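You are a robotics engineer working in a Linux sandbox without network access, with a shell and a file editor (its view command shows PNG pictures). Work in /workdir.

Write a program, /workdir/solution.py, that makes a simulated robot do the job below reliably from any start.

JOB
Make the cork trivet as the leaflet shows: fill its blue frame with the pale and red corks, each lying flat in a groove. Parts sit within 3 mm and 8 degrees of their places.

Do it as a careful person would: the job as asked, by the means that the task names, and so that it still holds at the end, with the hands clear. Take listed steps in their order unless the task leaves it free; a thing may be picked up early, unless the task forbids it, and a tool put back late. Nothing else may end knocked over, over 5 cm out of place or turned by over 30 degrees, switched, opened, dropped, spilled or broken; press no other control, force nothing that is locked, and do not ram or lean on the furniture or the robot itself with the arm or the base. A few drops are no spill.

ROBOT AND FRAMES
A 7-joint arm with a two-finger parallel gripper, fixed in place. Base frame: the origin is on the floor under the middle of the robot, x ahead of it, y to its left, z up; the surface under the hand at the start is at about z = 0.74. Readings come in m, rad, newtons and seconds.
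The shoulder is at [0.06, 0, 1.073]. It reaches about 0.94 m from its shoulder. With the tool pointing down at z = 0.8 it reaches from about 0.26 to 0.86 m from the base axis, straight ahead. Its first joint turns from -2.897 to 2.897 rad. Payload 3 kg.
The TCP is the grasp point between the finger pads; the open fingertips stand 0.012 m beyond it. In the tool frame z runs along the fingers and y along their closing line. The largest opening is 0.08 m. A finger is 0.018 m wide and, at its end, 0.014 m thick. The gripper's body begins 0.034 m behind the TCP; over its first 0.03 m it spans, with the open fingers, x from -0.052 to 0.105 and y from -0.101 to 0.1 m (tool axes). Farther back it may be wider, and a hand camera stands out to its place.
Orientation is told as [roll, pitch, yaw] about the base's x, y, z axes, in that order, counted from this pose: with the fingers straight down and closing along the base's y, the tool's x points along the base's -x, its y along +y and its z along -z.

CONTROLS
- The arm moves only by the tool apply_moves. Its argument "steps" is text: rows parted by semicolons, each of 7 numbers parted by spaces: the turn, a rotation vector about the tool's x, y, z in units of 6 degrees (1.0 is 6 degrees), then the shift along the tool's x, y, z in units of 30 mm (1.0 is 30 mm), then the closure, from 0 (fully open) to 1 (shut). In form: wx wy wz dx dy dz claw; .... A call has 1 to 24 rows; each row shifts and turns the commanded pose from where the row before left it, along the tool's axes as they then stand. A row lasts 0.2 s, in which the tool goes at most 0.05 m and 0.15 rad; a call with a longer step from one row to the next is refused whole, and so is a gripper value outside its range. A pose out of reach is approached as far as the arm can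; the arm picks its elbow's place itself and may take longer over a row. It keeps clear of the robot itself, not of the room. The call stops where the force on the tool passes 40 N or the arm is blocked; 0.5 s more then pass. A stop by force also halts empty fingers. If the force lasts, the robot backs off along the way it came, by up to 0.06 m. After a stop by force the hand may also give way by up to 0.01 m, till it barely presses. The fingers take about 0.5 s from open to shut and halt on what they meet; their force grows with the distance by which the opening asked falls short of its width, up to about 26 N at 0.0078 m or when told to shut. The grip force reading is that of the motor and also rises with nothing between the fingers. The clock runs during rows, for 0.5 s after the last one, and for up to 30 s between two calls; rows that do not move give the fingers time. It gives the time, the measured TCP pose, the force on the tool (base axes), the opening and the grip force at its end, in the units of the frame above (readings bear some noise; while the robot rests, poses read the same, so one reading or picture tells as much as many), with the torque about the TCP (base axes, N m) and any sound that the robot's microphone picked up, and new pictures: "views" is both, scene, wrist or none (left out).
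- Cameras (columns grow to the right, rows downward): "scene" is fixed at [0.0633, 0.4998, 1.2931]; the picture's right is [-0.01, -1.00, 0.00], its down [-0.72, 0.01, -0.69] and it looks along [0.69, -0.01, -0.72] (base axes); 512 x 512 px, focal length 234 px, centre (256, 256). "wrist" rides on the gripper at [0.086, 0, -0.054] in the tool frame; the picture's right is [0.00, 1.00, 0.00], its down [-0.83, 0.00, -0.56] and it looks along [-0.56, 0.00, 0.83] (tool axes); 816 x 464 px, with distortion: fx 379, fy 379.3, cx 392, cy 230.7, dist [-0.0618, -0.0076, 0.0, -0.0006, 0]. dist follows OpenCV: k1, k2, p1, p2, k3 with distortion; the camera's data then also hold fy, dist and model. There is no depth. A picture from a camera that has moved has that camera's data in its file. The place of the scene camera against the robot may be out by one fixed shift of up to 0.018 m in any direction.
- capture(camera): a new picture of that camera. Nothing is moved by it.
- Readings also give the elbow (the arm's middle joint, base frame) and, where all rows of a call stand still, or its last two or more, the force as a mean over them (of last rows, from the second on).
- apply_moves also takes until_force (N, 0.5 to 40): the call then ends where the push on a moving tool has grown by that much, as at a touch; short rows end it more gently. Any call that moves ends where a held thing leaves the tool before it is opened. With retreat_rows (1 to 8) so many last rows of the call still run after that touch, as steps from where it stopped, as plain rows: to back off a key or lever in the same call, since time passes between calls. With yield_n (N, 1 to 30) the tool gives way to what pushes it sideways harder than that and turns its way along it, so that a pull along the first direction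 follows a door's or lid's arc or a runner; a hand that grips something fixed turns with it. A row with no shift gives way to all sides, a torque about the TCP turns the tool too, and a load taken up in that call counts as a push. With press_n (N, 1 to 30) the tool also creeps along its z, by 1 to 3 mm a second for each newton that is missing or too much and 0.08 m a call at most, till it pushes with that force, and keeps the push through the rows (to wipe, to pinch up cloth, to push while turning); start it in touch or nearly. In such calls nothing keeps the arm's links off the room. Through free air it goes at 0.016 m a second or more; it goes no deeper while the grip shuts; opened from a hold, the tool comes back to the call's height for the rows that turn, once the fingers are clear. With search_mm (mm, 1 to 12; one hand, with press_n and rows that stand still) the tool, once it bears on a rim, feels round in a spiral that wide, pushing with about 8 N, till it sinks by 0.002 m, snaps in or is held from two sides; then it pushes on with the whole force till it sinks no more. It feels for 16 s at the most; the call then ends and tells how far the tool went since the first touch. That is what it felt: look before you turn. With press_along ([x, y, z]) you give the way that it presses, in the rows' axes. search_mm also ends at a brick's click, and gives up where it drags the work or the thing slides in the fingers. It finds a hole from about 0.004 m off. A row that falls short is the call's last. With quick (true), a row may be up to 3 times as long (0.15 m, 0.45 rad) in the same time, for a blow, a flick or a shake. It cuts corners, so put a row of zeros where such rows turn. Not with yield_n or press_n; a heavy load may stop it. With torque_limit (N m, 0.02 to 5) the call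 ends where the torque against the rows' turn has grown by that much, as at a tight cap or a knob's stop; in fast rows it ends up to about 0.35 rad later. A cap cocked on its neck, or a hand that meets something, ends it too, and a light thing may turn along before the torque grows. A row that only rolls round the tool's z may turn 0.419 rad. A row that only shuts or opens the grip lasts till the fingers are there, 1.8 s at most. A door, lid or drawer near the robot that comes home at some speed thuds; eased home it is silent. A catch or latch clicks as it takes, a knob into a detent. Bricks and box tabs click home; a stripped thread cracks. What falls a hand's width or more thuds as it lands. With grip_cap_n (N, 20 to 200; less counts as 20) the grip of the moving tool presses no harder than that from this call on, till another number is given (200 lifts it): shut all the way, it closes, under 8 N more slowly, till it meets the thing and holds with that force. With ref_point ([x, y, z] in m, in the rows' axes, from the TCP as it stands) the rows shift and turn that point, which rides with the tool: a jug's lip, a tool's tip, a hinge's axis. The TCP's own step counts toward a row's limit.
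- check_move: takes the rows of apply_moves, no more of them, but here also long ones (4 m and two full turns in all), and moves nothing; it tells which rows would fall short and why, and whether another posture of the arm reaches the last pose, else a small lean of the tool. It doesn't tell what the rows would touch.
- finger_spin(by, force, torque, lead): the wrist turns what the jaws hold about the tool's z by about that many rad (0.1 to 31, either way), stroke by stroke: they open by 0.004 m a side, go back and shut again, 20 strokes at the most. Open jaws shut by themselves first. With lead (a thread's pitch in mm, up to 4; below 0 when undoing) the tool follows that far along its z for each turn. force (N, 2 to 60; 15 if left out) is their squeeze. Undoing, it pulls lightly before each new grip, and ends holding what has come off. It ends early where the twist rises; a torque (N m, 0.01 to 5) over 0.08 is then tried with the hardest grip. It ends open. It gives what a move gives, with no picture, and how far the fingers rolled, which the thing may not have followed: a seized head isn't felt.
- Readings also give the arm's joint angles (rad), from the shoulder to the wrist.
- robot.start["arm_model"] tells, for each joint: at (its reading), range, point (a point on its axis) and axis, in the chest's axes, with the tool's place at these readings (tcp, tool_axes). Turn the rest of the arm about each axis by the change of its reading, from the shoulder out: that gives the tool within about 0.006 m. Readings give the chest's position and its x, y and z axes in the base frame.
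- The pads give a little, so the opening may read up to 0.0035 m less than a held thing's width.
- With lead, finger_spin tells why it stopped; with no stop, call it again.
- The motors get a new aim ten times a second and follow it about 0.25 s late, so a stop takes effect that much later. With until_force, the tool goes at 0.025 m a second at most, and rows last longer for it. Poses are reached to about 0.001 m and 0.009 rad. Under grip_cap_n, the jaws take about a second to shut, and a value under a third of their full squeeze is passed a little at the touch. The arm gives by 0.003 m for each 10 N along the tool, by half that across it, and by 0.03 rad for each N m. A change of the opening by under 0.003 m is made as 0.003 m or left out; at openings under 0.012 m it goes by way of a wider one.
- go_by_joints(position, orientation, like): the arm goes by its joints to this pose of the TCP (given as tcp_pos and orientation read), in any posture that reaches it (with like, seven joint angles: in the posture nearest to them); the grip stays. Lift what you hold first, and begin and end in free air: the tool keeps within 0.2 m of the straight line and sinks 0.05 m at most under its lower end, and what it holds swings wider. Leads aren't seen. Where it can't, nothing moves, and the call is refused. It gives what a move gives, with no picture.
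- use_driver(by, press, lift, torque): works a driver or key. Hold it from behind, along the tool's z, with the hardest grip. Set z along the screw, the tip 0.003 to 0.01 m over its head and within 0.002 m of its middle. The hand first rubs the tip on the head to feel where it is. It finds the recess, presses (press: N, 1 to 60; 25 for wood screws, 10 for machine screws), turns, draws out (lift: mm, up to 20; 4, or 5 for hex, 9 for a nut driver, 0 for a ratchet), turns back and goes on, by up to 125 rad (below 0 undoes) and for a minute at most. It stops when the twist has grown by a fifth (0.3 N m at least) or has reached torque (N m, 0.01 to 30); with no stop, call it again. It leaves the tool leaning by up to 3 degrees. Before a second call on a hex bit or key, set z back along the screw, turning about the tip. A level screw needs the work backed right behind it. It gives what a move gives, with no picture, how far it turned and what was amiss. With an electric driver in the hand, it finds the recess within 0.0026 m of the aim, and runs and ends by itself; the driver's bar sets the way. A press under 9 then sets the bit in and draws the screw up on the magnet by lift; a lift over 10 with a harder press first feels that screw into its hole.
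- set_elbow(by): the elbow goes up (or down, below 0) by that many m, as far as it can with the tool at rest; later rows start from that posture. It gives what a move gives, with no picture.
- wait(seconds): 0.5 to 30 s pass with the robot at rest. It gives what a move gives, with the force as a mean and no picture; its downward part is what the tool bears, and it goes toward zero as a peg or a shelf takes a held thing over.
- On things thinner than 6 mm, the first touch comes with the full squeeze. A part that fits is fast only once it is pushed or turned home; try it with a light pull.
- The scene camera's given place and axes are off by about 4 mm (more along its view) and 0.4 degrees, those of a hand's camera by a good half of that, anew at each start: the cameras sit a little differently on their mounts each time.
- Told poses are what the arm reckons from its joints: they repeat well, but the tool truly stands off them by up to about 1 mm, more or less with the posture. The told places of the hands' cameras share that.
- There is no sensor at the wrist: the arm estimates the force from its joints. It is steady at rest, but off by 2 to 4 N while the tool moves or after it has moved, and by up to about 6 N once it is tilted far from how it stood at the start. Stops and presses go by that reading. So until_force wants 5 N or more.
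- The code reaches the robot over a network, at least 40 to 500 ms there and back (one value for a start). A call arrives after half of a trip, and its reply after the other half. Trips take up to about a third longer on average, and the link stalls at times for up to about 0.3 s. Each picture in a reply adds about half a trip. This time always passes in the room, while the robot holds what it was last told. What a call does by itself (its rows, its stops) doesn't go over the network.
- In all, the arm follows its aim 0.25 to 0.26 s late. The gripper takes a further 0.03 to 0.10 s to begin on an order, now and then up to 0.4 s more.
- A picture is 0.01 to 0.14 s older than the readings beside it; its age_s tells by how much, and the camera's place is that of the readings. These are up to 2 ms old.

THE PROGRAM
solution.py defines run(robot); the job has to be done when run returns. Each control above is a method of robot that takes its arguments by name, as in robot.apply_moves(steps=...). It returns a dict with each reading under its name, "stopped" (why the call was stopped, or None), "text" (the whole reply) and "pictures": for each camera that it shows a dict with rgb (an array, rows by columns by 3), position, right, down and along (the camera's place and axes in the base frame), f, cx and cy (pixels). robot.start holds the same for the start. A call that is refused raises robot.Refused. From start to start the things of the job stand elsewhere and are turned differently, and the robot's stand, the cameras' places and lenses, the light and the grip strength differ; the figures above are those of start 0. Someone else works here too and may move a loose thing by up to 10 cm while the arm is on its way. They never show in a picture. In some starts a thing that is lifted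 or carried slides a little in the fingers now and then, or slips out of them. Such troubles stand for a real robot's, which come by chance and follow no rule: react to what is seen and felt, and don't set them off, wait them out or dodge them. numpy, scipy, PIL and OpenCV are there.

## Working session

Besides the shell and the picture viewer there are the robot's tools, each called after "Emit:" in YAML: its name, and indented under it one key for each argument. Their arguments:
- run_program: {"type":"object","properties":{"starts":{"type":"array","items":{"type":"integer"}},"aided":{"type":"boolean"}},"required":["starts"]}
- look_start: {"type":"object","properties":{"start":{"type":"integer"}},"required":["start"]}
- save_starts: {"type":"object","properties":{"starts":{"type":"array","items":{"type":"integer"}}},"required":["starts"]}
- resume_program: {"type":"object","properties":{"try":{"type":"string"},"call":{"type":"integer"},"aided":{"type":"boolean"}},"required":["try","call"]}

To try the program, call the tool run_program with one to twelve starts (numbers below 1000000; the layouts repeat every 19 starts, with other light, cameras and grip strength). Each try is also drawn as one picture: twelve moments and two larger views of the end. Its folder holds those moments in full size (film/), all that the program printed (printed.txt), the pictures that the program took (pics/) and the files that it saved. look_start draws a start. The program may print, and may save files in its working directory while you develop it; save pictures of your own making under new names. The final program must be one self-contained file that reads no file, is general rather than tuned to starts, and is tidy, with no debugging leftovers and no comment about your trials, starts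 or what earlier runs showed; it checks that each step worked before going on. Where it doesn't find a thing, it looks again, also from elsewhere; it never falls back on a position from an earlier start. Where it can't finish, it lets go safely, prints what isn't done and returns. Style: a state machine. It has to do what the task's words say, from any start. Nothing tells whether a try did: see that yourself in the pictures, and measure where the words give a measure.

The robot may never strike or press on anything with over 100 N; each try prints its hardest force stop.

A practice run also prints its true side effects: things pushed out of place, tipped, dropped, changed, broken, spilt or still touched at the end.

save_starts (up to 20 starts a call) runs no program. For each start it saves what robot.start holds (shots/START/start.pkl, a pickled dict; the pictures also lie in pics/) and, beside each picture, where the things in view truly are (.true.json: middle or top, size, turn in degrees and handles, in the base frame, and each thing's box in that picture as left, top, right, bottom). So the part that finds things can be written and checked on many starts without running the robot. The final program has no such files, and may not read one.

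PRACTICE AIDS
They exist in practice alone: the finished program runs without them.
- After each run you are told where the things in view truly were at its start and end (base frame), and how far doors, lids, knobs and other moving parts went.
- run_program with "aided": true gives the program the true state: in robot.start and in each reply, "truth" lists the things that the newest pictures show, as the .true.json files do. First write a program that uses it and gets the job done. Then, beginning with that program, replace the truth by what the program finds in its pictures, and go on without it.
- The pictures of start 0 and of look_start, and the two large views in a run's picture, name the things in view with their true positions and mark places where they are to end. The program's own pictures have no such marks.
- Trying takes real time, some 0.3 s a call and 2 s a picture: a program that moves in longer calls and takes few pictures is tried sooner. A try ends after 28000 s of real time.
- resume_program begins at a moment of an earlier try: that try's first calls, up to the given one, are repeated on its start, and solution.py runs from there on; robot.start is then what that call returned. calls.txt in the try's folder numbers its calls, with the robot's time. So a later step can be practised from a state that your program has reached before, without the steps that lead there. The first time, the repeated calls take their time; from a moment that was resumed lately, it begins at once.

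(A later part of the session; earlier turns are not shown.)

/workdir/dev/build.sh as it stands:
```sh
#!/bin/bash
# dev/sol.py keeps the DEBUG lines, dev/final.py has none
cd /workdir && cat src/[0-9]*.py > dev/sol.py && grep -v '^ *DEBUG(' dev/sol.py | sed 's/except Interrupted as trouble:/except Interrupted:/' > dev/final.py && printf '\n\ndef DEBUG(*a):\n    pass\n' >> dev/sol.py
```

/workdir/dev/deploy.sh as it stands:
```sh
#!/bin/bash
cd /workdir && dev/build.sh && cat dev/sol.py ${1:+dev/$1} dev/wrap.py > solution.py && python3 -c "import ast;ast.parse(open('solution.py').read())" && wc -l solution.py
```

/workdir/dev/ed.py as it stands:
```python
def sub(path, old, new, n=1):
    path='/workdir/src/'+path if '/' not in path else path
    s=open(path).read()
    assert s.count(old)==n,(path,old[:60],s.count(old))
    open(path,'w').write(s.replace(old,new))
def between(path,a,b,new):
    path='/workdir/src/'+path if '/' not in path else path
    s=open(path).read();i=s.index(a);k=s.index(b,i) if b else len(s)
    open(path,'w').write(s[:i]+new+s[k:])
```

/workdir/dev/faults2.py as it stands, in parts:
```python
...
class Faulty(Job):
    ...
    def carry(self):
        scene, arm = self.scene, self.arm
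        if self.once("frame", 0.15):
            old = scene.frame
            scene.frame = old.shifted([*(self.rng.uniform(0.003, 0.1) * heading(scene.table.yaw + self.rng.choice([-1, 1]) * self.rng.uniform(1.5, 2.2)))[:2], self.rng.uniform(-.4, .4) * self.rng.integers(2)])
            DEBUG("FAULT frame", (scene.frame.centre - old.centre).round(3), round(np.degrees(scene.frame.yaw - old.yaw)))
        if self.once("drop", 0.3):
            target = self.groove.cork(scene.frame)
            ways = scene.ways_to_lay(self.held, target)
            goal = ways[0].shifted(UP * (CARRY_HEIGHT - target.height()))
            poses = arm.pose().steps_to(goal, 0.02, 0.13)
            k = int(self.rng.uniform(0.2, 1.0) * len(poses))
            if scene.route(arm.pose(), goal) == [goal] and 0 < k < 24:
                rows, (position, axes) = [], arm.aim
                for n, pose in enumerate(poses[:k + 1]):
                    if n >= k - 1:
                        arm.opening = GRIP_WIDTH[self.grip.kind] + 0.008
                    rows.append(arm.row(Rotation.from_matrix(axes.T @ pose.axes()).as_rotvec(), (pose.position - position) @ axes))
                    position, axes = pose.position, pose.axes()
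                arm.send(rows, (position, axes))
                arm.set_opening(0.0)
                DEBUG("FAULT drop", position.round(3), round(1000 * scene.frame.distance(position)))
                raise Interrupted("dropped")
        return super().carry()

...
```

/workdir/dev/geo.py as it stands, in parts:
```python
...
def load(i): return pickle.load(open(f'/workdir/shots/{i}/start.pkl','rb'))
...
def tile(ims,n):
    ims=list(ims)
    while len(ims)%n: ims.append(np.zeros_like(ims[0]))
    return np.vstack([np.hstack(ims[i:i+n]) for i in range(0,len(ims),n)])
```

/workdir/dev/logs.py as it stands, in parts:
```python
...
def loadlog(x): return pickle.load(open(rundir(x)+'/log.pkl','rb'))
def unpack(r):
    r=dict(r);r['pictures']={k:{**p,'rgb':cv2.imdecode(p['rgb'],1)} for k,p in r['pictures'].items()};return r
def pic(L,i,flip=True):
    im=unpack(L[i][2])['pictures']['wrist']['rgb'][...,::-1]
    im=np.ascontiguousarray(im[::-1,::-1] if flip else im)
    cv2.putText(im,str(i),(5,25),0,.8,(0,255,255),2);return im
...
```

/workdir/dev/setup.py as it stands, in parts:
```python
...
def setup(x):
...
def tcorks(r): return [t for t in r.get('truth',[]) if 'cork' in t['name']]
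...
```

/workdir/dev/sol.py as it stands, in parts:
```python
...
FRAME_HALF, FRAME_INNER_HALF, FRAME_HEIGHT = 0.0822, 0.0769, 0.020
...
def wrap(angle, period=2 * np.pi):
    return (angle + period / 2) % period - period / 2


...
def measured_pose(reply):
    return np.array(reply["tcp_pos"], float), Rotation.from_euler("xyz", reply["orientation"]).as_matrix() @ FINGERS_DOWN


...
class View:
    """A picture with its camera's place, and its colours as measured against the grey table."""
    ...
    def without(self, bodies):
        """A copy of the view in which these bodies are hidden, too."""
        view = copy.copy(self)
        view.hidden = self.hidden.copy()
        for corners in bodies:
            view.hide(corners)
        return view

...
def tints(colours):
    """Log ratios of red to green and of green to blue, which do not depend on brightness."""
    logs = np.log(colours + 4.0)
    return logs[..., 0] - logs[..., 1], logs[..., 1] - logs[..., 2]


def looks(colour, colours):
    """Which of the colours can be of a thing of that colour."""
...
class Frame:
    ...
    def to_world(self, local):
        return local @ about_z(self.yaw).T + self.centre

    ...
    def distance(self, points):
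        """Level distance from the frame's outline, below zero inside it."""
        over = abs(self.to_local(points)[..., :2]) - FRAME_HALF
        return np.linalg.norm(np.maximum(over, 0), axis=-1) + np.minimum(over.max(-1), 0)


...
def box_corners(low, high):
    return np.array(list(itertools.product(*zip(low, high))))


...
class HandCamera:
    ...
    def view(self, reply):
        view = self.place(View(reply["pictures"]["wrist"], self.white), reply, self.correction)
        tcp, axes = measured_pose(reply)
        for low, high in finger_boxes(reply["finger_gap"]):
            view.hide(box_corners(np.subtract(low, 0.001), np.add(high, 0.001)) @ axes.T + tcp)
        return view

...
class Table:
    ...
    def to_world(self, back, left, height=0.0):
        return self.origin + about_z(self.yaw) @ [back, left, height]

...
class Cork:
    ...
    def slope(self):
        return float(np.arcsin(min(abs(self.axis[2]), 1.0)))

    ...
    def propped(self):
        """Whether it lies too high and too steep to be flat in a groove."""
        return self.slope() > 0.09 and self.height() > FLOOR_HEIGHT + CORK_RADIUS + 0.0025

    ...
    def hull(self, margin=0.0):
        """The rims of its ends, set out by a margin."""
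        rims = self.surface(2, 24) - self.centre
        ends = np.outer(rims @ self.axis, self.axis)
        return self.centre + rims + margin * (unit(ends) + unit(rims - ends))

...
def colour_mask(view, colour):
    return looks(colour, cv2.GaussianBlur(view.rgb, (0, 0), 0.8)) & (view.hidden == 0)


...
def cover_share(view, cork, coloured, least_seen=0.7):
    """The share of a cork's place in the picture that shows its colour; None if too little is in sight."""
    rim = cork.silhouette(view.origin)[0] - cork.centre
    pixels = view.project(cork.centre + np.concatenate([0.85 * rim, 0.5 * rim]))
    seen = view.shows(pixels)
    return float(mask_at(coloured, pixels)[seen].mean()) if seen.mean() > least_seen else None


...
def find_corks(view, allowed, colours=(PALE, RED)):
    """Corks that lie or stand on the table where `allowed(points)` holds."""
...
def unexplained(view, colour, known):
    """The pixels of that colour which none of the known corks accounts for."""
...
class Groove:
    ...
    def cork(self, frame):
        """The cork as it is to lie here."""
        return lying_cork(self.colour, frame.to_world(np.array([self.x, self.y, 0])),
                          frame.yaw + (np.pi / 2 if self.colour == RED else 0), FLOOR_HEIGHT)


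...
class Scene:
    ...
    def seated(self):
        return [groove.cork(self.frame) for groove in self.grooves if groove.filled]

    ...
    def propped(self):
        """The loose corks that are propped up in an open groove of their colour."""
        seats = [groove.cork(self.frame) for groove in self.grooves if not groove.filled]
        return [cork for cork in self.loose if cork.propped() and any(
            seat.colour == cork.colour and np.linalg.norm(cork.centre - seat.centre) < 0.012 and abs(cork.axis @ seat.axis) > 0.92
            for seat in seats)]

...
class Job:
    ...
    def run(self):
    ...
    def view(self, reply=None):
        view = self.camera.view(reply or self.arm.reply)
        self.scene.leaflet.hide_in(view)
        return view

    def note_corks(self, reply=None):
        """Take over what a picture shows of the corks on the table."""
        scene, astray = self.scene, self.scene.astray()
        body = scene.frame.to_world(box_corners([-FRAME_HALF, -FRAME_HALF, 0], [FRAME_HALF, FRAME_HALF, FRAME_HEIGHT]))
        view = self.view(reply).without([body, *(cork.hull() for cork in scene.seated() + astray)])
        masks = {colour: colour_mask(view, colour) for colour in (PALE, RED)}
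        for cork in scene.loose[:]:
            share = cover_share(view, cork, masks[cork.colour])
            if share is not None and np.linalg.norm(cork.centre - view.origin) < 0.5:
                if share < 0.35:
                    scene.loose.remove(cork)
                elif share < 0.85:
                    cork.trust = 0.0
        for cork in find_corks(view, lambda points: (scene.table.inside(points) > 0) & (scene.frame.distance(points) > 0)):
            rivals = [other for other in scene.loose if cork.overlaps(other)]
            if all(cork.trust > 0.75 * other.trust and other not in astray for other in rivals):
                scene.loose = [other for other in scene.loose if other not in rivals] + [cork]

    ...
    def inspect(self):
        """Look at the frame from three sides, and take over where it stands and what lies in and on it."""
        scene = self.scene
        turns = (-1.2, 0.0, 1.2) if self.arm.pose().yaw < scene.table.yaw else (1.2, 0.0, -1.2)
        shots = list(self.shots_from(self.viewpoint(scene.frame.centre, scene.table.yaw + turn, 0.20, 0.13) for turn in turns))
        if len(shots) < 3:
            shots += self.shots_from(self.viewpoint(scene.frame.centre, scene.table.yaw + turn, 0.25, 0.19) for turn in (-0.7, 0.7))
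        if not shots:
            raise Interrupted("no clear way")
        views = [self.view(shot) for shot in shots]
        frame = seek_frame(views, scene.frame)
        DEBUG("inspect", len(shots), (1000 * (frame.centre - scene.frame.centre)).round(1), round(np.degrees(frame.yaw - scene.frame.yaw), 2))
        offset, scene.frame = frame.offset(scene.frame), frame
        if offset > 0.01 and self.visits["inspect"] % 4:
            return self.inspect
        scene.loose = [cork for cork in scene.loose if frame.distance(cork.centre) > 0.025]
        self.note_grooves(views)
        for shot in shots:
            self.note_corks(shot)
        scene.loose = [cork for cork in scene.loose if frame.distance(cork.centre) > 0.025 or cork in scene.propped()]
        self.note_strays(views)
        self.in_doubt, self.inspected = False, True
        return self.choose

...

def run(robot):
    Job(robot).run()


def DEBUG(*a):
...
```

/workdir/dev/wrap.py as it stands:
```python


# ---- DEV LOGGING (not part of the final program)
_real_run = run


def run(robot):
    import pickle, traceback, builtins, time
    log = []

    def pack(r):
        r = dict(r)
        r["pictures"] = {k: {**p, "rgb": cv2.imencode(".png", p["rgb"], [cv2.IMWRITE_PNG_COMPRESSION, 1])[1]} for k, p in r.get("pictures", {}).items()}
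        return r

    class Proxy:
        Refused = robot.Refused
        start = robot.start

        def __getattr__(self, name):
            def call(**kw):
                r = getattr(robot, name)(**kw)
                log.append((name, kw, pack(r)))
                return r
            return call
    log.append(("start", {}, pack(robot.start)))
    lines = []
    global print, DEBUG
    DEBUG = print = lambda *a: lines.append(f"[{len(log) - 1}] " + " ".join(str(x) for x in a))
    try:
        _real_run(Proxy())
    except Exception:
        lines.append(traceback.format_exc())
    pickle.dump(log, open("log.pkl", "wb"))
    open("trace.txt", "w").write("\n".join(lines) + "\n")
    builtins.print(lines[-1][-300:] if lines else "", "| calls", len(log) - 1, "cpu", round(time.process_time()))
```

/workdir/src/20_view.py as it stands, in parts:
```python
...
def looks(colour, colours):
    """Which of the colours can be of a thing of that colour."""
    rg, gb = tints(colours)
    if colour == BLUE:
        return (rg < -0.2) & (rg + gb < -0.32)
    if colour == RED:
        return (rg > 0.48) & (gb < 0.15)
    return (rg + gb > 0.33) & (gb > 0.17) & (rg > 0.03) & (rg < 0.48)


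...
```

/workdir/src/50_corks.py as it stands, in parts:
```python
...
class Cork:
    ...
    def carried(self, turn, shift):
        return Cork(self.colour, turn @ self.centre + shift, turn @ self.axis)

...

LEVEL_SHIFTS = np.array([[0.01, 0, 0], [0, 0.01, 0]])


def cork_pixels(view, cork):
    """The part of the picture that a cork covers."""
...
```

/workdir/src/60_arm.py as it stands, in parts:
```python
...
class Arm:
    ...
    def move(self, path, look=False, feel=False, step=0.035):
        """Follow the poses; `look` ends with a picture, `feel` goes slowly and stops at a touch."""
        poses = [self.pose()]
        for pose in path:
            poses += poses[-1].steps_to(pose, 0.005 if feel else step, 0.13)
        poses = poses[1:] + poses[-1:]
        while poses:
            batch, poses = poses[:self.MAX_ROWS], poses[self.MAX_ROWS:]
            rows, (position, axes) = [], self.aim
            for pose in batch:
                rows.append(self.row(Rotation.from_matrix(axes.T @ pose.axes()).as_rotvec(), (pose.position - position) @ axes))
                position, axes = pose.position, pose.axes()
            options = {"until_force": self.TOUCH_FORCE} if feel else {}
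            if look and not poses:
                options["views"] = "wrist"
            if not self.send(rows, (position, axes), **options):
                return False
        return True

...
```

Emit:
run_program:
  starts: [20,22,23,27]
  aided: true

```text
start 20: the simulator could not run this start; take another

start 22: the simulator could not run this start; take another

start 23: the program ran to its end; ended at 556 s after 253 calls; force stops 0; side effects: none; picture: runs/016_start23/film.png
truly, at the start (base frame, m): trivet frame middle [0.443, 0.398, 0.75], turned 138.0 degrees; pale cork middle [0.608, 0.326, 0.751], turned 57.0 degrees; pale cork middle [0.515, 0.211, 0.751], turned 43.0 degrees; pale cork middle [0.327, 0.594, 0.751], turned -113.0 degrees; pale cork middle [0.584, 0.157, 0.751], turned -113.0 degrees; pale cork middle [0.378, 0.525, 0.751], turned -126.0 degrees; pale cork middle [0.636, 0.216, 0.751], turned 58.0 degrees; pale cork middle [0.776, 0.27, 0.751], turned 19.0 degrees; pale cork middle [0.655, 0.072, 0.751], turned -125.0 degrees; pale cork middle [0.706, 0.141, 0.751], turned -11.0 degrees; pale cork middle [0.264, 0.543, 0.751], turned -174.0 degrees; red cork middle [0.193, 0.618, 0.751], turned 52.0 degrees; red cork middle [0.317, 0.452, 0.751], turned -139.0 degrees; red cork middle [0.537, 0.267, 0.751], turned 78.0 degrees; red cork middle [0.338, 0.497, 0.751], turned 26.0 degrees; red cork middle [0.272, 0.716, 0.751], turned 59.0 degrees
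truly, at the end (base frame, m): trivet frame middle [0.443, 0.398, 0.75], turned 138.0 degrees; pale cork middle [0.456, 0.335, 0.758], turned -132.0 degrees; pale cork middle [0.525, 0.411, 0.758], turned -81.0 degrees; pale cork middle [0.431, 0.462, 0.758], turned -81.0 degrees; pale cork middle [0.434, 0.388, 0.758], turned -133.0 degrees; pale cork middle [0.449, 0.481, 0.758], turned -81.0 degrees; pale cork middle [0.508, 0.392, 0.758], turned 48.0 degrees; pale cork middle [0.437, 0.315, 0.758], turned -81.0 degrees; pale cork middle [0.361, 0.386, 0.758], turned 48.0 degrees; pale cork middle [0.379, 0.405, 0.758], turned -81.0 degrees; pale cork middle [0.451, 0.407, 0.758], turned -132.0 degrees; red cork middle [0.49, 0.355, 0.758], turned 138.0 degrees; red cork middle [0.396, 0.442, 0.758], turned -81.0 degrees; red cork middle [0.487, 0.428, 0.758], turned 138.0 degrees; red cork middle [0.415, 0.424, 0.758], turned -81.0 degrees; red cork middle [0.471, 0.372, 0.758], turned 138.0 degrees
[253] All corks lie in their grooves. | calls 253 cpu 55

start 27: the program ran to its end; ended at 567 s after 260 calls; force stops 0; side effects: none; picture: runs/016_start27/film.png
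truly, at the start (base frame, m): trivet frame middle [0.483, 0.363, 0.75], turned -60.0 degrees; pale cork middle [0.669, 0.285, 0.751], turned 45.0 degrees; pale cork middle [0.54, 0.195, 0.751], turned 58.0 degrees; pale cork middle [0.362, 0.57, 0.751], turned -145.0 degrees; pale cork middle [0.622, 0.137, 0.751], turned -148.0 degrees; pale cork middle [0.407, 0.511, 0.751], turned -146.0 degrees; pale cork middle [0.675, 0.176, 0.751], turned 47.0 degrees; pale cork middle [0.843, 0.232, 0.751], turned 19.0 degrees; pale cork middle [0.681, 0.055, 0.751], turned -100.0 degrees; pale cork middle [0.817, 0.158, 0.751], turned 54.0 degrees; pale cork middle [0.315, 0.512, 0.751], turned -164.0 degrees; red cork middle [0.234, 0.619, 0.751], turned 48.0 degrees; red cork middle [0.331, 0.413, 0.751], turned -121.0 degrees; red cork middle [0.628, 0.231, 0.751], turned 31.0 degrees; red cork middle [0.373, 0.462, 0.751], turned 26.0 degrees; red cork middle [0.303, 0.658, 0.751], turned 27.0 degrees
truly, at the end (base frame, m): trivet frame middle [0.483, 0.363, 0.75], turned -60.0 degrees; pale cork middle [0.424, 0.389, 0.758], turned -150.0 degrees; pale cork middle [0.565, 0.35, 0.758], turned -111.0 degrees; pale cork middle [0.514, 0.44, 0.758], turned 30.0 degrees; pale cork middle [0.542, 0.338, 0.758], turned 30.0 degrees; pale cork middle [0.49, 0.427, 0.758], turned 30.0 degrees; pale cork middle [0.472, 0.357, 0.758], turned -111.0 degrees; pale cork middle [0.453, 0.286, 0.758], turned -150.0 degrees; pale cork middle [0.475, 0.299, 0.758], turned 30.0 degrees; pale cork middle [0.402, 0.377, 0.758], turned 29.0 degrees; pale cork middle [0.494, 0.37, 0.758], turned -111.0 degrees; red cork middle [0.451, 0.419, 0.758], turned 120.0 degrees; red cork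 middle [0.445, 0.327, 0.758], turned -110.0 degrees; red cork middle [0.521, 0.4, 0.758], turned -110.0 degrees; red cork middle [0.534, 0.378, 0.758], turned -60.0 degrees; red cork middle [0.502, 0.33, 0.758], turned -110.0 degrees
[260] All corks lie in their grooves. | calls 260 cpu 57
```

```bash
cd /workdir; ls -la --time-style=full-iso runs/ | tail -8; ls -la --time-style=full-iso runs/016*; ps aux --sort=-%cpu | head -5; dev/odd.sh 016 | grep -v 'state roll\|\] roll\|state inspect\|inspect 3 \[\|All corks\|stray pale False -'
```

```text
drwxr-xr-x  4 agent agent 4096 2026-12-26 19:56:50.836506820 +0000 015_start19
drwxr-xr-x  4 agent agent 4096 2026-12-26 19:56:59.148507171 +0000 015_start21
drwxr-xr-x  4 agent agent 4096 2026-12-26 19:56:14.704505296 +0000 015_start26
drwxr-xr-x  4 agent agent 4096 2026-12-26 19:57:00.884507244 +0000 015_start30
drwxr-xr-x  4 agent agent 4096 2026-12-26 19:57:29.400508447 +0000 016_start20
drwxr-xr-x  4 agent agent 4096 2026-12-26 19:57:30.484508492 +0000 016_start22
drwxr-xr-x  4 agent agent 4096 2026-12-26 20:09:11.216538048 +0000 016_start23
drwxr-xr-x  4 agent agent 4096 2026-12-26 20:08:40.788536765 +0000 016_start27
runs/016_start20:
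total 128
drwxr-xr-x  4 agent agent  4096 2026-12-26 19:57:29.400508447 +0000 .
drwxr-xr-x 60 agent agent  4096 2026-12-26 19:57:29.888508467 +0000 ..
drwxr-xr-x  2 agent agent 12288 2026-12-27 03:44:09.433689441 +0000 .link
drwxr-xr-x  2 agent agent  4096 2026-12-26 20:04:00.587290301 +0000 pics
-rw-r--r--  1 agent agent   377 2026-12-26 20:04:00.844524957 +0000 printed.txt
-rw-r--r--  1 agent agent 98814 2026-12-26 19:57:28.559002410 +0000 solution.py

runs/016_start22:
total 120
drwxr-xr-x  4 agent agent  4096 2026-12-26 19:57:30.484508492 +0000 .
drwxr-xr-x 60 agent agent  4096 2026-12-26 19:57:29.888508467 +0000 ..
drwxr-xr-x  2 agent agent  4096 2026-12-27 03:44:10.501689486 +0000 .link
drwxr-xr-x  2 agent agent  4096 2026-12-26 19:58:05.878406043 +0000 pics
-rw-r--r--  1 agent agent   377 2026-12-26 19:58:06.108509995 +0000 printed.txt
-rw-r--r--  1 agent agent 98814 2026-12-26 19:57:29.893669635 +0000 solution.py

runs/016_start23:
total 56920
drwxr-xr-x  4 agent agent     4096 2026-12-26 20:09:11.216538048 +0000 .
drwxr-xr-x 60 agent agent     4096 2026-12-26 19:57:29.888508467 +0000 ..
-rw-r--r--  1 agent agent     5914 1970-01-01 00:00:00.000000000 +0000 calls.txt
drwxr-xr-x  2 agent agent     4096 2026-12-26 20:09:09.380537971 +0000 film
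-rw-r--r--  1 agent agent  1001544 1970-01-01 00:00:00.000000000 +0000 film.png
-rw-r--r--  1 agent agent 57123041 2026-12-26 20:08:48.120537074 +0000 log.pkl
drwxr-xr-x  2 agent agent    12288 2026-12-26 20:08:40.256508455 +0000 pics
-rw-r--r--  1 agent agent       57 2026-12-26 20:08:48.123560172 +0000 printed.txt
-rw-r--r--  1 agent agent    98814 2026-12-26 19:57:29.039912344 +0000 solution.py
-rw-r--r--  1 agent agent    15237 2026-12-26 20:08:48.123560172 +0000 trace.txt

runs/016_start27:
total 48464
drwxr-xr-x  4 agent agent     4096 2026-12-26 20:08:40.788536765 +0000 .
drwxr-xr-x 60 agent agent     4096 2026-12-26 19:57:29.888508467 +0000 ..
-rw-r--r--  1 agent agent     6083 1970-01-01 00:00:00.000000000 +0000 calls.txt
drwxr-xr-x  2 agent agent     4096 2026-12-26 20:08:39.136536695 +0000 film
-rw-r--r--  1 agent agent  1071869 1970-01-01 00:00:00.000000000 +0000 film.png
-rw-r--r--  1 agent agent 48391693 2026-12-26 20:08:20.156535895 +0000 log.pkl
drwxr-xr-x  2 agent agent    12288 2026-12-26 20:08:13.905425848 +0000 pics
-rw-r--r--  1 agent agent       57 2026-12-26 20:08:20.161100642 +0000 printed.txt
-rw-r--r--  1 agent agent    98814 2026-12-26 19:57:29.710041694 +0000 solution.py
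-rw-r--r--  1 agent agent    17097 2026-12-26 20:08:20.161100642 +0000 trace.txt
USER       PID %CPU %MEM    VSZ   RSS TTY      STAT START   TIME COMMAND
root         1  0.2  0.3  65516 13224 ?        S<Ll Dec26   3:00 /process_api --firecracker-init --addr 0.0.0.0:2024 --max-ws-buffer-size 32768 --block-local-connections --log-vsock-port 5002 --control-vsock-port 5001 --listen-vsock-port 2024 --tcp-readiness-only --auth-required
root      5015  0.1  0.0      0     0 ?        I    03:44   0:00 [kdamond.0]
root      4903  0.0  0.0      0     0 ?        I    03:44   0:00 [kworker/1:2-events]
== 016_start20
== 016_start22
== 016_start23
[8] corks Counter({'pale': 11, 'red': 8})
[59] state put_aside
[118] FAULT drop [0.313 0.513 0.807] 92
[118] INTERRUPTED dropped
[118] state recover
[124] stray red False -0.34 (array([0.4735, 0.4307, 0.7755]), 1)
[176] state put_aside
[204] aim None
[204] state put_aside
[211] stray red False -0.34 (array([0.4736, 0.4302, 0.7754]), 0)
[218] aim None
[218] state put_aside
[225] stray red False -0.33 (array([0.4738, 0.4309, 0.7756]), 2)
[232] aim None
[232] state put_aside
[239] stray red False -0.5 (array([0.4059, 0.4262, 0.7769]), 18)
[252] stray red False -0.33 (array([0.4716, 0.4291, 0.7757]), 3)
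== 016_start27
[15] FAULT drop [0.497 0.449 0.807] -14
[15] INTERRUPTED dropped
[15] state recover
[37] lay 2 TOUCH 0.8 [ 0.5  0.9 21.8]
[39] lay 2 TOUCH 0.8 [ 0.2 -0.4 21.8]
[40] state put_aside
[47] groove 1 False 1.0 18.0 0.0 False
[72] FAULT drop [0.507 0.391 0.799] -47
[72] INTERRUPTED dropped
[72] state recover
[78] groove 5 False 0.13 25.3 18.0 False
[78] groove 6 False 0.0 18.0 0.0 False
[78] stray red True 0.92 (array([0.4961, 0.3857, 0.7684]), 21)
[83] state put_aside
[91] GONE [0.539  0.2376 0.751 ]
[124] aim (array([ 1.3, -0.2, -2.6]), (0.3))
[134] FAULT drop [0.318 0.433 0.807] 65
[134] INTERRUPTED dropped
[134] state recover
[192] FAULT drop [0.591 0.276 0.807] 47
[192] INTERRUPTED dropped
[192] state recover
[214] FAULT drop [0.513 0.253 0.807] 28
[214] INTERRUPTED dropped
[214] state recoverTraceback (most recent call last):
  File "<stdin>", line 2, in <module>
FileNotFoundError: [Errno 2] No such file or directory: '/workdir/runs/016_start20/trace.txt'
Traceback (most recent call last):
  File "<stdin>", line 2, in <module>
FileNotFoundError: [Errno 2] No such file or directory: '/workdir/runs/016_start22/trace.txt'
```

```bash
cd /workdir; cat runs/016_start20/printed.txt; echo; cat runs/016_start22/printed.txt; echo; ls runs/016_start20/pics | tail -4; ls runs/016_start22/pics | tail -4; free -m; df -h /workdir | tail -1; du -sh runs; grep -n '^\[22[0-9]\]\|^\[23\|^\[24\|^\[25\|^\[26' runs/016_start27/trace.txt | grep -v 'groove\|state' | cut -c1-150 | tail -12
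```

```text
solution.py:782: RuntimeWarning: Mean of empty slice.
  if agrees < 0.55 or in_sight < 0.5 or coloured[seen].mean() < 0.8 or unexplained[seen].mean() < 0.5:
numpy/_core/_methods.py:144: RuntimeWarning: invalid value encountered in scalar divide
  ret = ret.dtype.type(ret / rcount)

solution.py:782: RuntimeWarning: Mean of empty slice.
  if agrees < 0.55 or in_sight < 0.5 or coloured[seen].mean() < 0.8 or unexplained[seen].mean() < 0.5:
numpy/_core/_methods.py:144: RuntimeWarning: invalid value encountered in scalar divide
  ret = ret.dtype.type(ret / rcount)

172_wrist.json
172_wrist.png
182_wrist.json
182_wrist.png
011_wrist.json
011_wrist.png
012_wrist.json
012_wrist.png
               total        used        free      shared  buff/cache   available
Mem:            3984         272        3791          13          89        3711
Swap:              0           0           0
/dev/vda        252G  4.8G   77G   6% /
3.3G	runs
462:[247] frame [0.5 0.2 0. ] -0.07 False
463:[247] check 1.0 19.2 3.0
466:[248] grip ends red [0.2833 0.4423 0.751 ] [52.  0.  0.] moved [0.  0.1 0. ] 6.5 14.5
468:[251] gap 0.0462
471:[253] aim (array([ 0.6, -0.2, -0.2]), np.float64(0.1))
472:[253] frame [0. 0. 0.] -0.17 False
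474:[254] lay 7 None 7.8 [ 0.3  0.2 -0.5]
476:[256] frame [0.1 0.1 0. ] -0.16 False
477:[256] check 1.0 19.2 0.1
480:[259] inspect 3 [ 0.4 -0.3  0. ] 0.0
499:[259] stray pale False 0.0 None
500:[259] stray red False 0.0 None
```

```bash
cd /workdir; grep -n 'while ' src/*.py; cat > dev/t_hang.py <<'E'
import sys,json,glob,time;sys.path.insert(0,'/workdir/dev')
import numpy as np,cv2,sol as S
for f in ('/workdir/runs/016_start22/pics/012_wrist','/workdir/runs/016_start20/pics/182_wrist'):
    d=json.load(open(f+'.json'));d['rgb']=cv2.imread(f+'.png')[...,::-1]
    v=S.View(d);t=time.time()
    print(f[-28:],[(c.colour,c.centre.round(3).tolist()) for c in S.find_corks(v,lambda p:np.linalg.norm(p-v.origin,axis=-1)<.6)],round(time.time()-t,1),flush=True)
E
timeout 25 python3 dev/t_hang.py; echo rc $?; python3 - <<'E'
import cv2,numpy as np
a=[cv2.imread(f)[::-1,::-1] for f in ('/workdir/runs/016_start22/pics/012_wrist.png','/workdir/runs/016_start20/pics/182_wrist.png')]
import sys;sys.path.insert(0,'/workdir/dev')
from logs import *
L=loadlog('016_start23');M=loadlog('016_start27')
cv2.imwrite('/workdir/my/a.png',tile([*map(np.ascontiguousarray,a),pic(L,204),pic(L,232),pic(M,20),pic(M,36)],2))
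E
grep '^\[1[5-9]\]\|^\[2[0-9]\]\|^\[3[0-9]\]' runs/016_start27/trace.txt | grep -v 'state\|False 0.[0-2].*True$' | cut -c1-150
```

```text
src/50_corks.py:193:            while left.sum() > 35:
src/60_arm.py:109:        while poses:
src/70_plan.py:6:# while the fingers stay over its neighbours.
src/80_job.py:38:            while state is not None:
s/016_start22/pics/012_wrist [('pale', [0.431, 0.41, 0.751]), ('pale', [0.453, 0.473, 0.751]), ('pale', [0.516, 0.396, 0.751]), ('red', [0.382, 0.457, 0.751]), ('red', [0.487, 0.349, 0.751])] 0.7
rc 124
[15] FAULT drop [0.497 0.449 0.807] -14
[15] INTERRUPTED dropped
[21] inspect 3 [ 0. -0.  0.] -0.01
[21] stray pale False -0.18 (array([0.4777, 0.4633, 0.7625]), 60)
[21] stray red False 0.0 None
[22] grip ends pale [0.3617 0.5695 0.751 ] [34.  0.  0.] moved [ 0.4 -0.3  0. ] 6.5 14.5
[25] gap 0.0462
[27] aim (array([ 1.2, -0.2, -1. ]), np.float64(0.0))
[27] frame [ 0.  -0.1  0. ] 0.19 False
[28] lay 2 None 0.8 [-0.8 -0.6  0.2]
[30] frame [0.1 0.1 0. ] -0.06 False
[30] check 0.91 20.2 1.2
[31] grip ends pale [0.3155 0.5123 0.751 ] [26.  0.  0.] moved [0.3 0.1 0. ] 6.5 10.4
[34] gap 0.0462
[36] aim (array([ 0.1, -0.2, -0.2]), np.float64(0.1))
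[36] frame [-0.3 -0.2  0. ] 0.26 False
[37] lay 2 stopped in row 5: the force on the tool changed by as much as was asked; the commanded pose now lies on the row's line, as far along as the
[38] aim (array([-0.,  0.,  0.]), np.float64(0.0))
[38] frame [0.3 0.3 0. ] 0.16 False
[39] lay 2 stopped in row 5: the force on the tool changed by as much as was asked; the commanded pose now lies on the row's line, as far along as the/workdir/dev/sol.py:782: RuntimeWarning: Mean of empty slice.
  if agrees < 0.55 or in_sight < 0.5 or coloured[seen].mean() < 0.8 or unexplained[seen].mean() < 0.5:
numpy/_core/_methods.py:144: RuntimeWarning: invalid value encountered in scalar divide
  ret = ret.dtype.type(ret / rcount)
```

View /workdir/my/a.png

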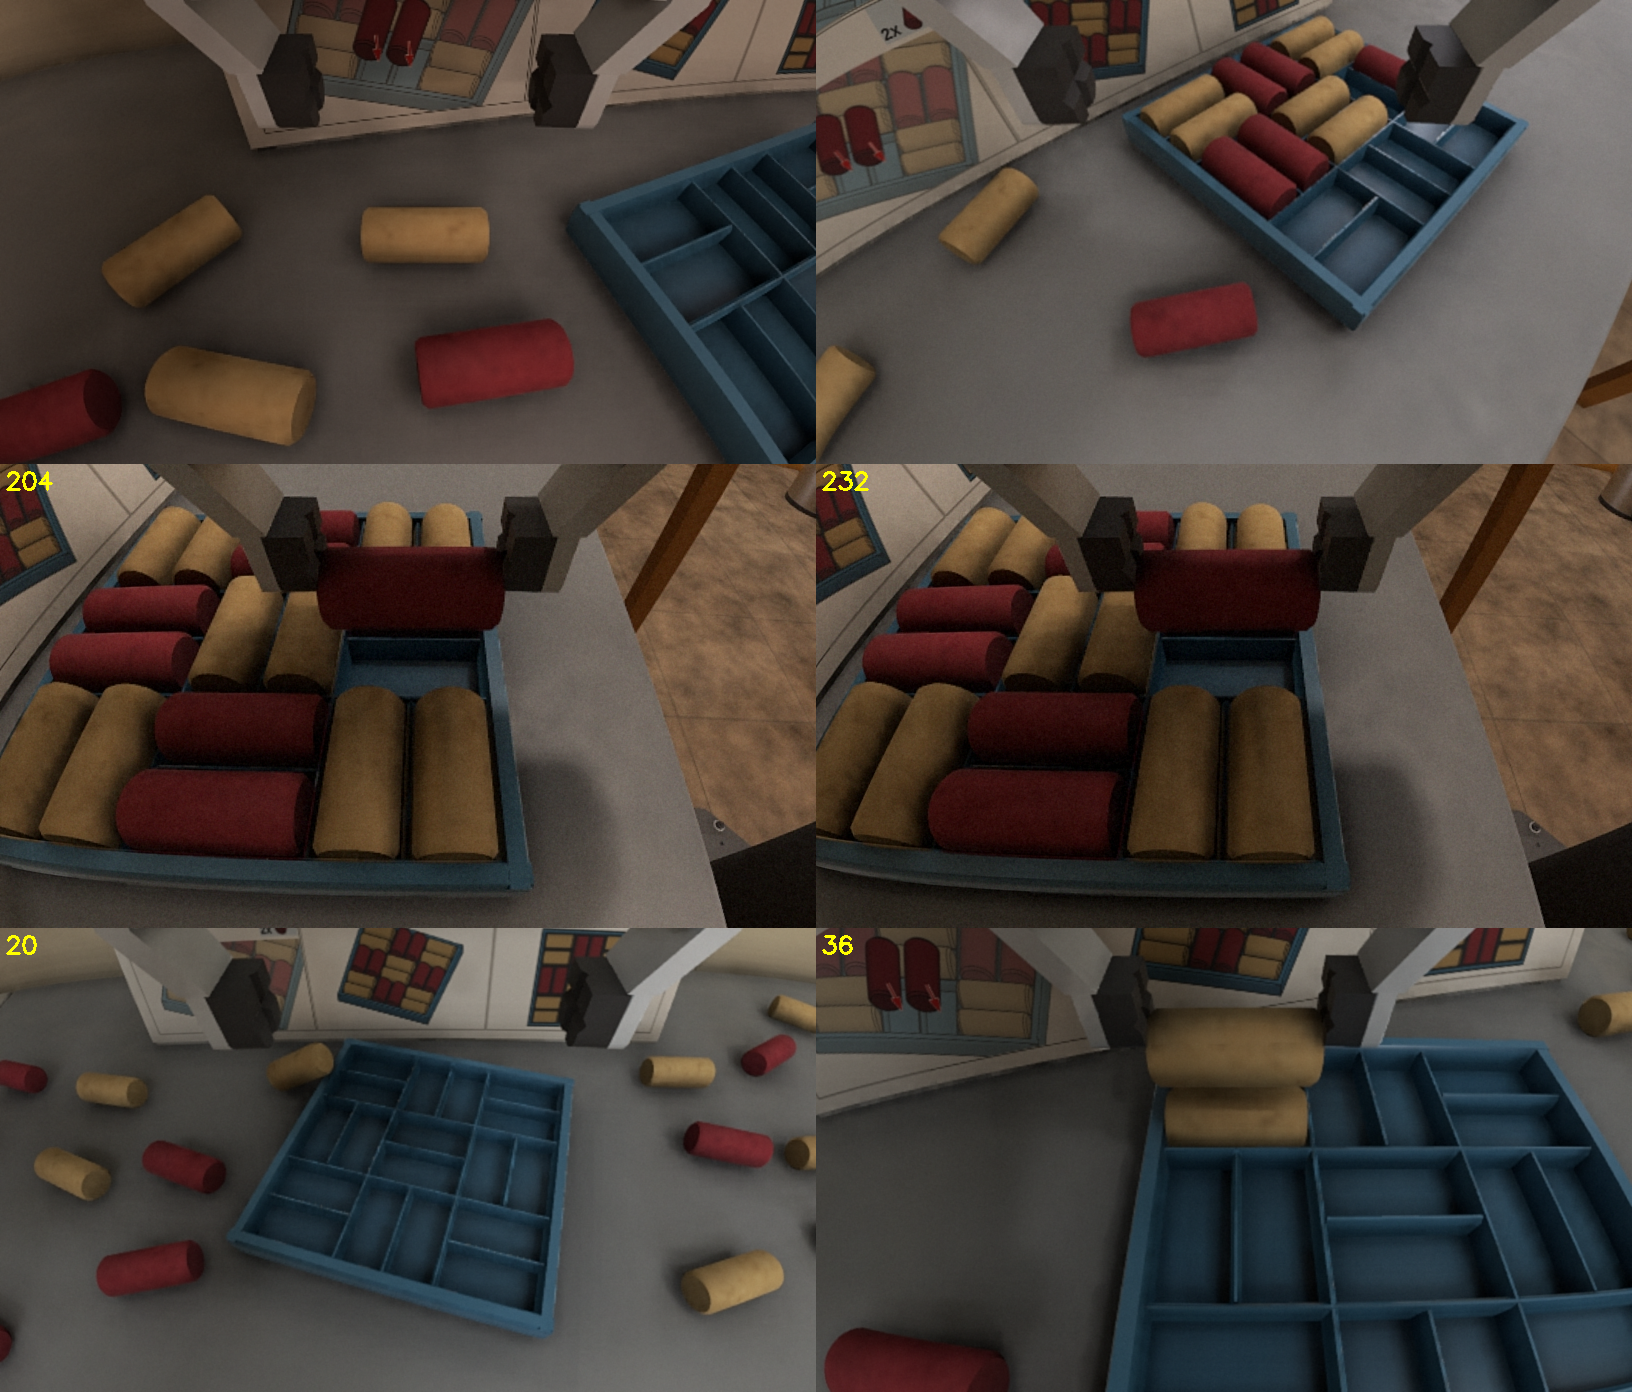

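```bash
cd /workdir; python3 - <<'E'
import sys;sys.path.insert(0,'dev')
from ed import *
sub('50_corks.py','''            while left.sum() > 35:
                centres''','''            for _ in range(MOST_IN_A_PATCH):
                if left.sum() <= 35:
                    break
                centres''')
sub('50_corks.py','''                if agrees < 0.55 or in_sight < 0.5 or coloured[seen].mean() < 0.8 or unexplained[seen].mean() < 0.5:
''','''                if agrees < 0.55 or in_sight < 0.5 or not seen.any() or coloured[seen].mean() < 0.8 or unexplained[seen].mean() < 0.5:
''')
sub('50_corks.py','''LEVEL_SHIFTS = np.array([[0.01, 0, 0], [0, 0.01, 0]])
''','''LEVEL_SHIFTS = np.array([[0.01, 0, 0], [0, 0.01, 0]])
MOST_IN_A_PATCH = 6
''')
sub('60_arm.py','''        while poses:
            batch, poses = poses[:self.MAX_ROWS], poses[self.MAX_ROWS:]
            rows, (position, axes) = [], self.aim
            for pose in batch:
''','''        for first in range(0, len(poses), self.MAX_ROWS):
            rows, (position, axes) = [], self.aim
            for pose in poses[first:first + self.MAX_ROWS]:
''')
sub('60_arm.py','if look and not poses:','if look and first + self.MAX_ROWS >= len(poses):')
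sub('/workdir/dev/wrap.py','''    try:
        _real_run(Proxy())
''','''    import signal, warnings
    warnings.simplefilter("error", RuntimeWarning)

    def watchdog(*a):
        raise TimeoutError("watchdog")
    try:
        signal.signal(signal.SIGVTALRM, watchdog)
        signal.setitimer(signal.ITIMER_VIRTUAL, 260, 5)
        _real_run(Proxy())
''')
sub('/workdir/dev/wrap.py','''    pickle.dump(log''','''    signal.setitimer(signal.ITIMER_VIRTUAL, 0)
    pickle.dump(log''')
E
dev/build.sh; timeout 25 python3 dev/t_hang.py; echo rc $?; cd dev; timeout 100 python3 - <<'E'
from t_held2 import *
np.set_printoptions(precision=2)
L,j=setup('016_start27')
for i in (19,20,21,27,30):
    print(i,[(t['centre'],t['tilt'],t['yaw']) for t in tcorks(L[i][2]) if j.scene.frame.distance(np.array(t['centre']))<.03 ],[round(j.scene.frame.distance(np.array(t['centre']))*1e3) for t in tcorks(L[i][2]) if j.scene.frame.distance(np.array(t['centre']))<.03 ])
cv2.imwrite('/workdir/my/a.png',tile([pic(L,i) for i in (19,21,27,30)],2))
L,j=setup('016_start23');r=unpack(L[204][2]);v=j.camera.view(r);tcp,ax=S.measured_pose(r)
e=S.Cork('red',np.array([0,0,.017]),np.array([0,1.,0])).carried(ax,tcp)
m=S.cork_pixels(v,e);c=cv2.GaussianBlur(v.rgb,(0,0),.8)[m];rg,gb=S.tints(c)
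print(j.camera.white,np.percentile(c,[5,50,95],axis=0),np.percentile(rg,[5,25,50,75,95]),np.percentile(gb,[5,25,50,75,95]),S.looks('red',c).mean(),((rg>.48)&(gb<np.maximum(.15,.4*(rg-.3)))).mean())
E
```

```text
s/016_start22/pics/012_wrist [('pale', [0.431, 0.41, 0.751]), ('pale', [0.453, 0.473, 0.751]), ('pale', [0.516, 0.396, 0.751]), ('red', [0.382, 0.457, 0.751]), ('red', [0.487, 0.349, 0.751])] 0.6
s/016_start20/pics/182_wrist [('pale', [0.473, 0.566, 0.751]), ('pale', [0.563, 0.476, 0.751]), ('pale', [0.544, 0.455, 0.751]), ('pale', [0.628, 0.705, 0.751]), ('red', [0.423, 0.456, 0.751]), ('red', [0.505, 0.437, 0.751]), ('red', [0.527, 0.716, 0.751])] 0.8
rc 0
19 [([0.47, 0.473, 0.761], 59, -75.0)] [20]
20 [([0.47, 0.473, 0.761], 59, -75.0)] [20]
21 [([0.47, 0.473, 0.761], 59, -75.0)] [20]
27 [([0.512, 0.439, 0.79], 90, 30.0), ([0.482, 0.435, 0.766], 113, 81.0)] [-19, -19]
30 [([0.514, 0.44, 0.758], 90, 30.0), ([0.482, 0.435, 0.766], 113, 81.0)] [-17, -19]
[1.08 1.   0.92] [[14.78  3.44  2.79]
 [35.51  8.05  7.06]
 [56.63 23.47 23.86]] [0.63 1.   1.14 1.24 1.38] [-0.09 -0.    0.07  0.14  0.27] 0.7597157016171101 0.9448356807511737
```

View /workdir/my/a.png

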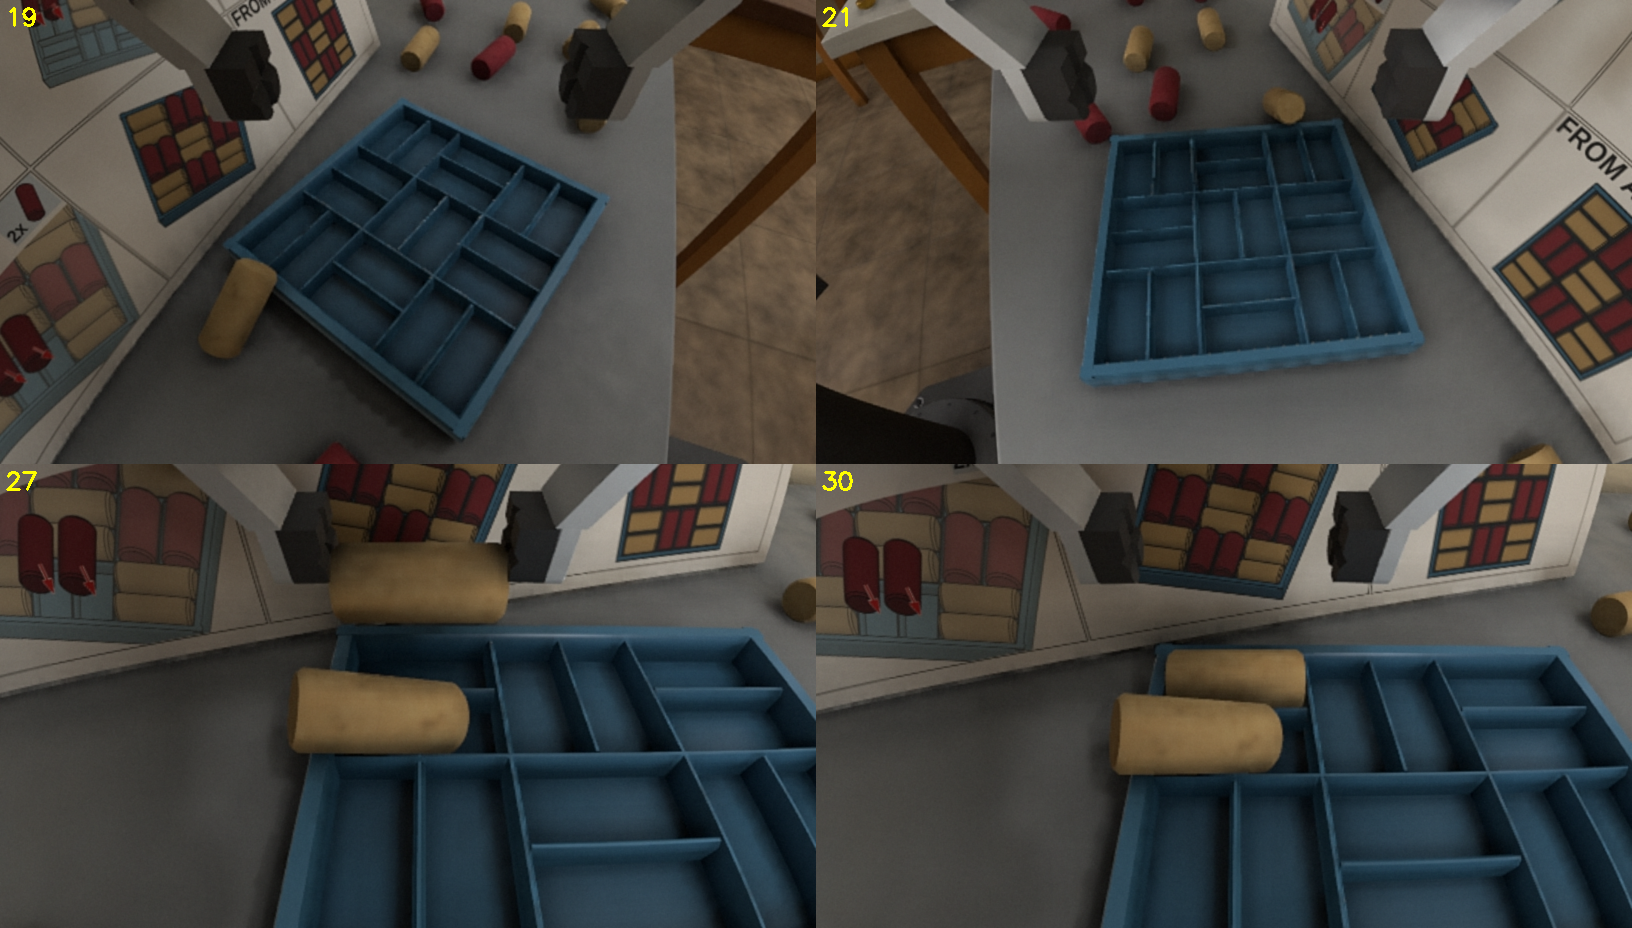

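```bash
cd /workdir; python3 - <<'E'
import sys;sys.path.insert(0,'dev')
from ed import *
sub('20_view.py','return (rg > 0.48) & (gb < 0.15)','return (rg > 0.48) & (gb < np.maximum(0.15, 0.4 * (rg - 0.3)))')
E
dev/build.sh; cd dev; cat > t_insp.py <<'E'
from setup import *
import re
np.set_printoptions(precision=3,suppress=True)
L,j=setup(sys.argv[1]);i=int(sys.argv[2]);shots=[unpack(L[k][2]) for k in (i-2,i-1,i)]
for s in shots:
    j.scene.loose=[];j.note_corks(s)
    for c in j.scene.loose:
        if j.scene.frame.distance(c.centre)<.06: print(c.colour,c.centre,round(j.scene.frame.distance(c.centre)*1e3),[S.cover_share(j.view(t),c,S.colour_mask(j.view(t),c.colour)) for t in shots])
    print()
S.DEBUG=lambda *a:print(*a) if a[0]!='groove' else 0
j.shots_from=lambda poses:iter(shots)
j.scene.loose=[];j.visits['inspect']=1;j.inspect()
print([(c.colour,c.centre,round(np.degrees(c.slope()))) for c in j.scene.loose if j.scene.frame.distance(c.centre)<.06])
E
timeout 100 python3 t_insp.py 016_start27 21
```

```text
pale [0.475 0.478 0.751] 22 [1.0, 0.84375, 0.6354166666666666]

pale [0.475 0.485 0.751] 28 [0.71875, 1.0, 0.65625]
red [0.33  0.414 0.751] 45 [None, 1.0, None]
red [0.373 0.463 0.751] 59 [None, 1.0, 1.0]

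red [0.373 0.463 0.751] 59 [None, 1.0, 1.0]

inspect 3 [ 0. -0.  0.] -0.01
stray pale True -0.18 (array([0.478, 0.463, 0.762]), 60)
stray red True 0.0 None
[('pale', array([0.475, 0.485, 0.751]), 0), ('red', array([0.33 , 0.414, 0.751]), 0), ('red', array([0.373, 0.463, 0.751]), 0)]
```

```bash
cd /workdir; python3 - <<'E'
import sys;sys.path.insert(0,'dev')
from ed import *
sub('80_job.py','''    def note_corks(self, reply=None):
        """Take over what a picture shows of the corks on the table."""
        scene, astray = self.scene, self.scene.astray()
        body = scene.frame.to_world(box_corners([-FRAME_HALF, -FRAME_HALF, 0], [FRAME_HALF, FRAME_HALF, FRAME_HEIGHT]))
        view = self.view(reply).without([body, *(cork.hull() for cork in scene.seated() + astray)])
''','''    def table_view(self, reply=None):
        """A view in which the frame and the corks on it are hidden."""
        scene = self.scene
        body = scene.frame.to_world(box_corners([-FRAME_HALF, -FRAME_HALF, 0], [FRAME_HALF, FRAME_HALF, FRAME_HEIGHT]))
        return self.view(reply).without([body, *(cork.hull() for cork in scene.seated() + scene.astray())])

    def lies_apart(self, cork, views):
        """Whether a cork is too far from the frame to lean on it, or all views show it lying clear."""
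        distance = self.scene.frame.distance(cork.centre)
        shares = (cover_share(view, cork, colour_mask(view, cork.colour)) for view in views)
        return distance > 0.05 or (distance > 0.025 and all(share is None or share > 0.85 for share in shares))

    def note_corks(self, reply=None):
        """Take over what a picture shows of the corks on the table."""
        scene, astray, view = self.scene, self.scene.astray(), self.table_view(reply)
''')
sub('80_job.py','''        scene.loose = [cork for cork in scene.loose if frame.distance(cork.centre) > 0.025 or cork in scene.propped()]
''','''        table_views = [self.table_view(shot) for shot in shots]
        scene.loose = [cork for cork in scene.loose if cork in scene.propped() or self.lies_apart(cork, table_views)]
''')
E
dev/build.sh; cd dev; timeout 100 python3 t_insp.py 016_start27 21 | tail -4; cd ..; sed -i 's/self.once("drop", 0.3)/self.once("drop", 0.35)/; s/self.rng.uniform(0.2, 1.0) \* len/self.rng.uniform(0.45, 1.0) * len/' dev/faults2.py; dev/deploy.sh faults2.py; tail -28 solution.py
cat > /tmp/wd.py <<'E'
import re,sys,types,os
os.chdir('/tmp')
src=open('/workdir/dev/sol.py').read()+'\ndef run(robot):\n    while True: np.ones(1000).sum()\n'+open('/workdir/dev/wrap.py').read().replace('260, 5','2, 5')
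g={};exec(src,g)
g['run'](types.SimpleNamespace(Refused=Exception,start={}))
E
timeout 20 python3 /tmp/wd.py; echo rc $?
```

```text
stray pale True 0.97 (array([0.47 , 0.473, 0.761]), 32)
stray pale True 0.0 None
stray red True 0.0 None
[('red', array([0.33 , 0.414, 0.751]), 0), ('red', array([0.373, 0.463, 0.751]), 0), ('pale', array([0.47 , 0.473, 0.761]), 32)]
1965 solution.py
        Refused = robot.Refused
        start = robot.start

        def __getattr__(self, name):
            def call(**kw):
                r = getattr(robot, name)(**kw)
                log.append((name, kw, pack(r)))
                return r
            return call
    log.append(("start", {}, pack(robot.start)))
    lines = []
    global print, DEBUG
    DEBUG = print = lambda *a: lines.append(f"[{len(log) - 1}] " + " ".join(str(x) for x in a))
    import signal, warnings
    warnings.simplefilter("error", RuntimeWarning)

    def watchdog(*a):
        raise TimeoutError("watchdog")
    try:
        signal.signal(signal.SIGVTALRM, watchdog)
        signal.setitimer(signal.ITIMER_VIRTUAL, 260, 5)
        _real_run(Proxy())
    except Exception:
        lines.append(traceback.format_exc())
    signal.setitimer(signal.ITIMER_VIRTUAL, 0)
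    pickle.dump(log, open("log.pkl", "wb"))
    open("trace.txt", "w").write("\n".join(lines) + "\n")
    builtins.print(lines[-1][-300:] if lines else "", "| calls", len(log) - 1, "cpu", round(time.process_time()))
n
  File "<string>", line 1848, in run
    a = empty(shape, dtype, order, device=device)
  File "<string>", line 1882, in watchdog
TimeoutError: watchdog
 | calls 0 cpu 3
rc 0
```

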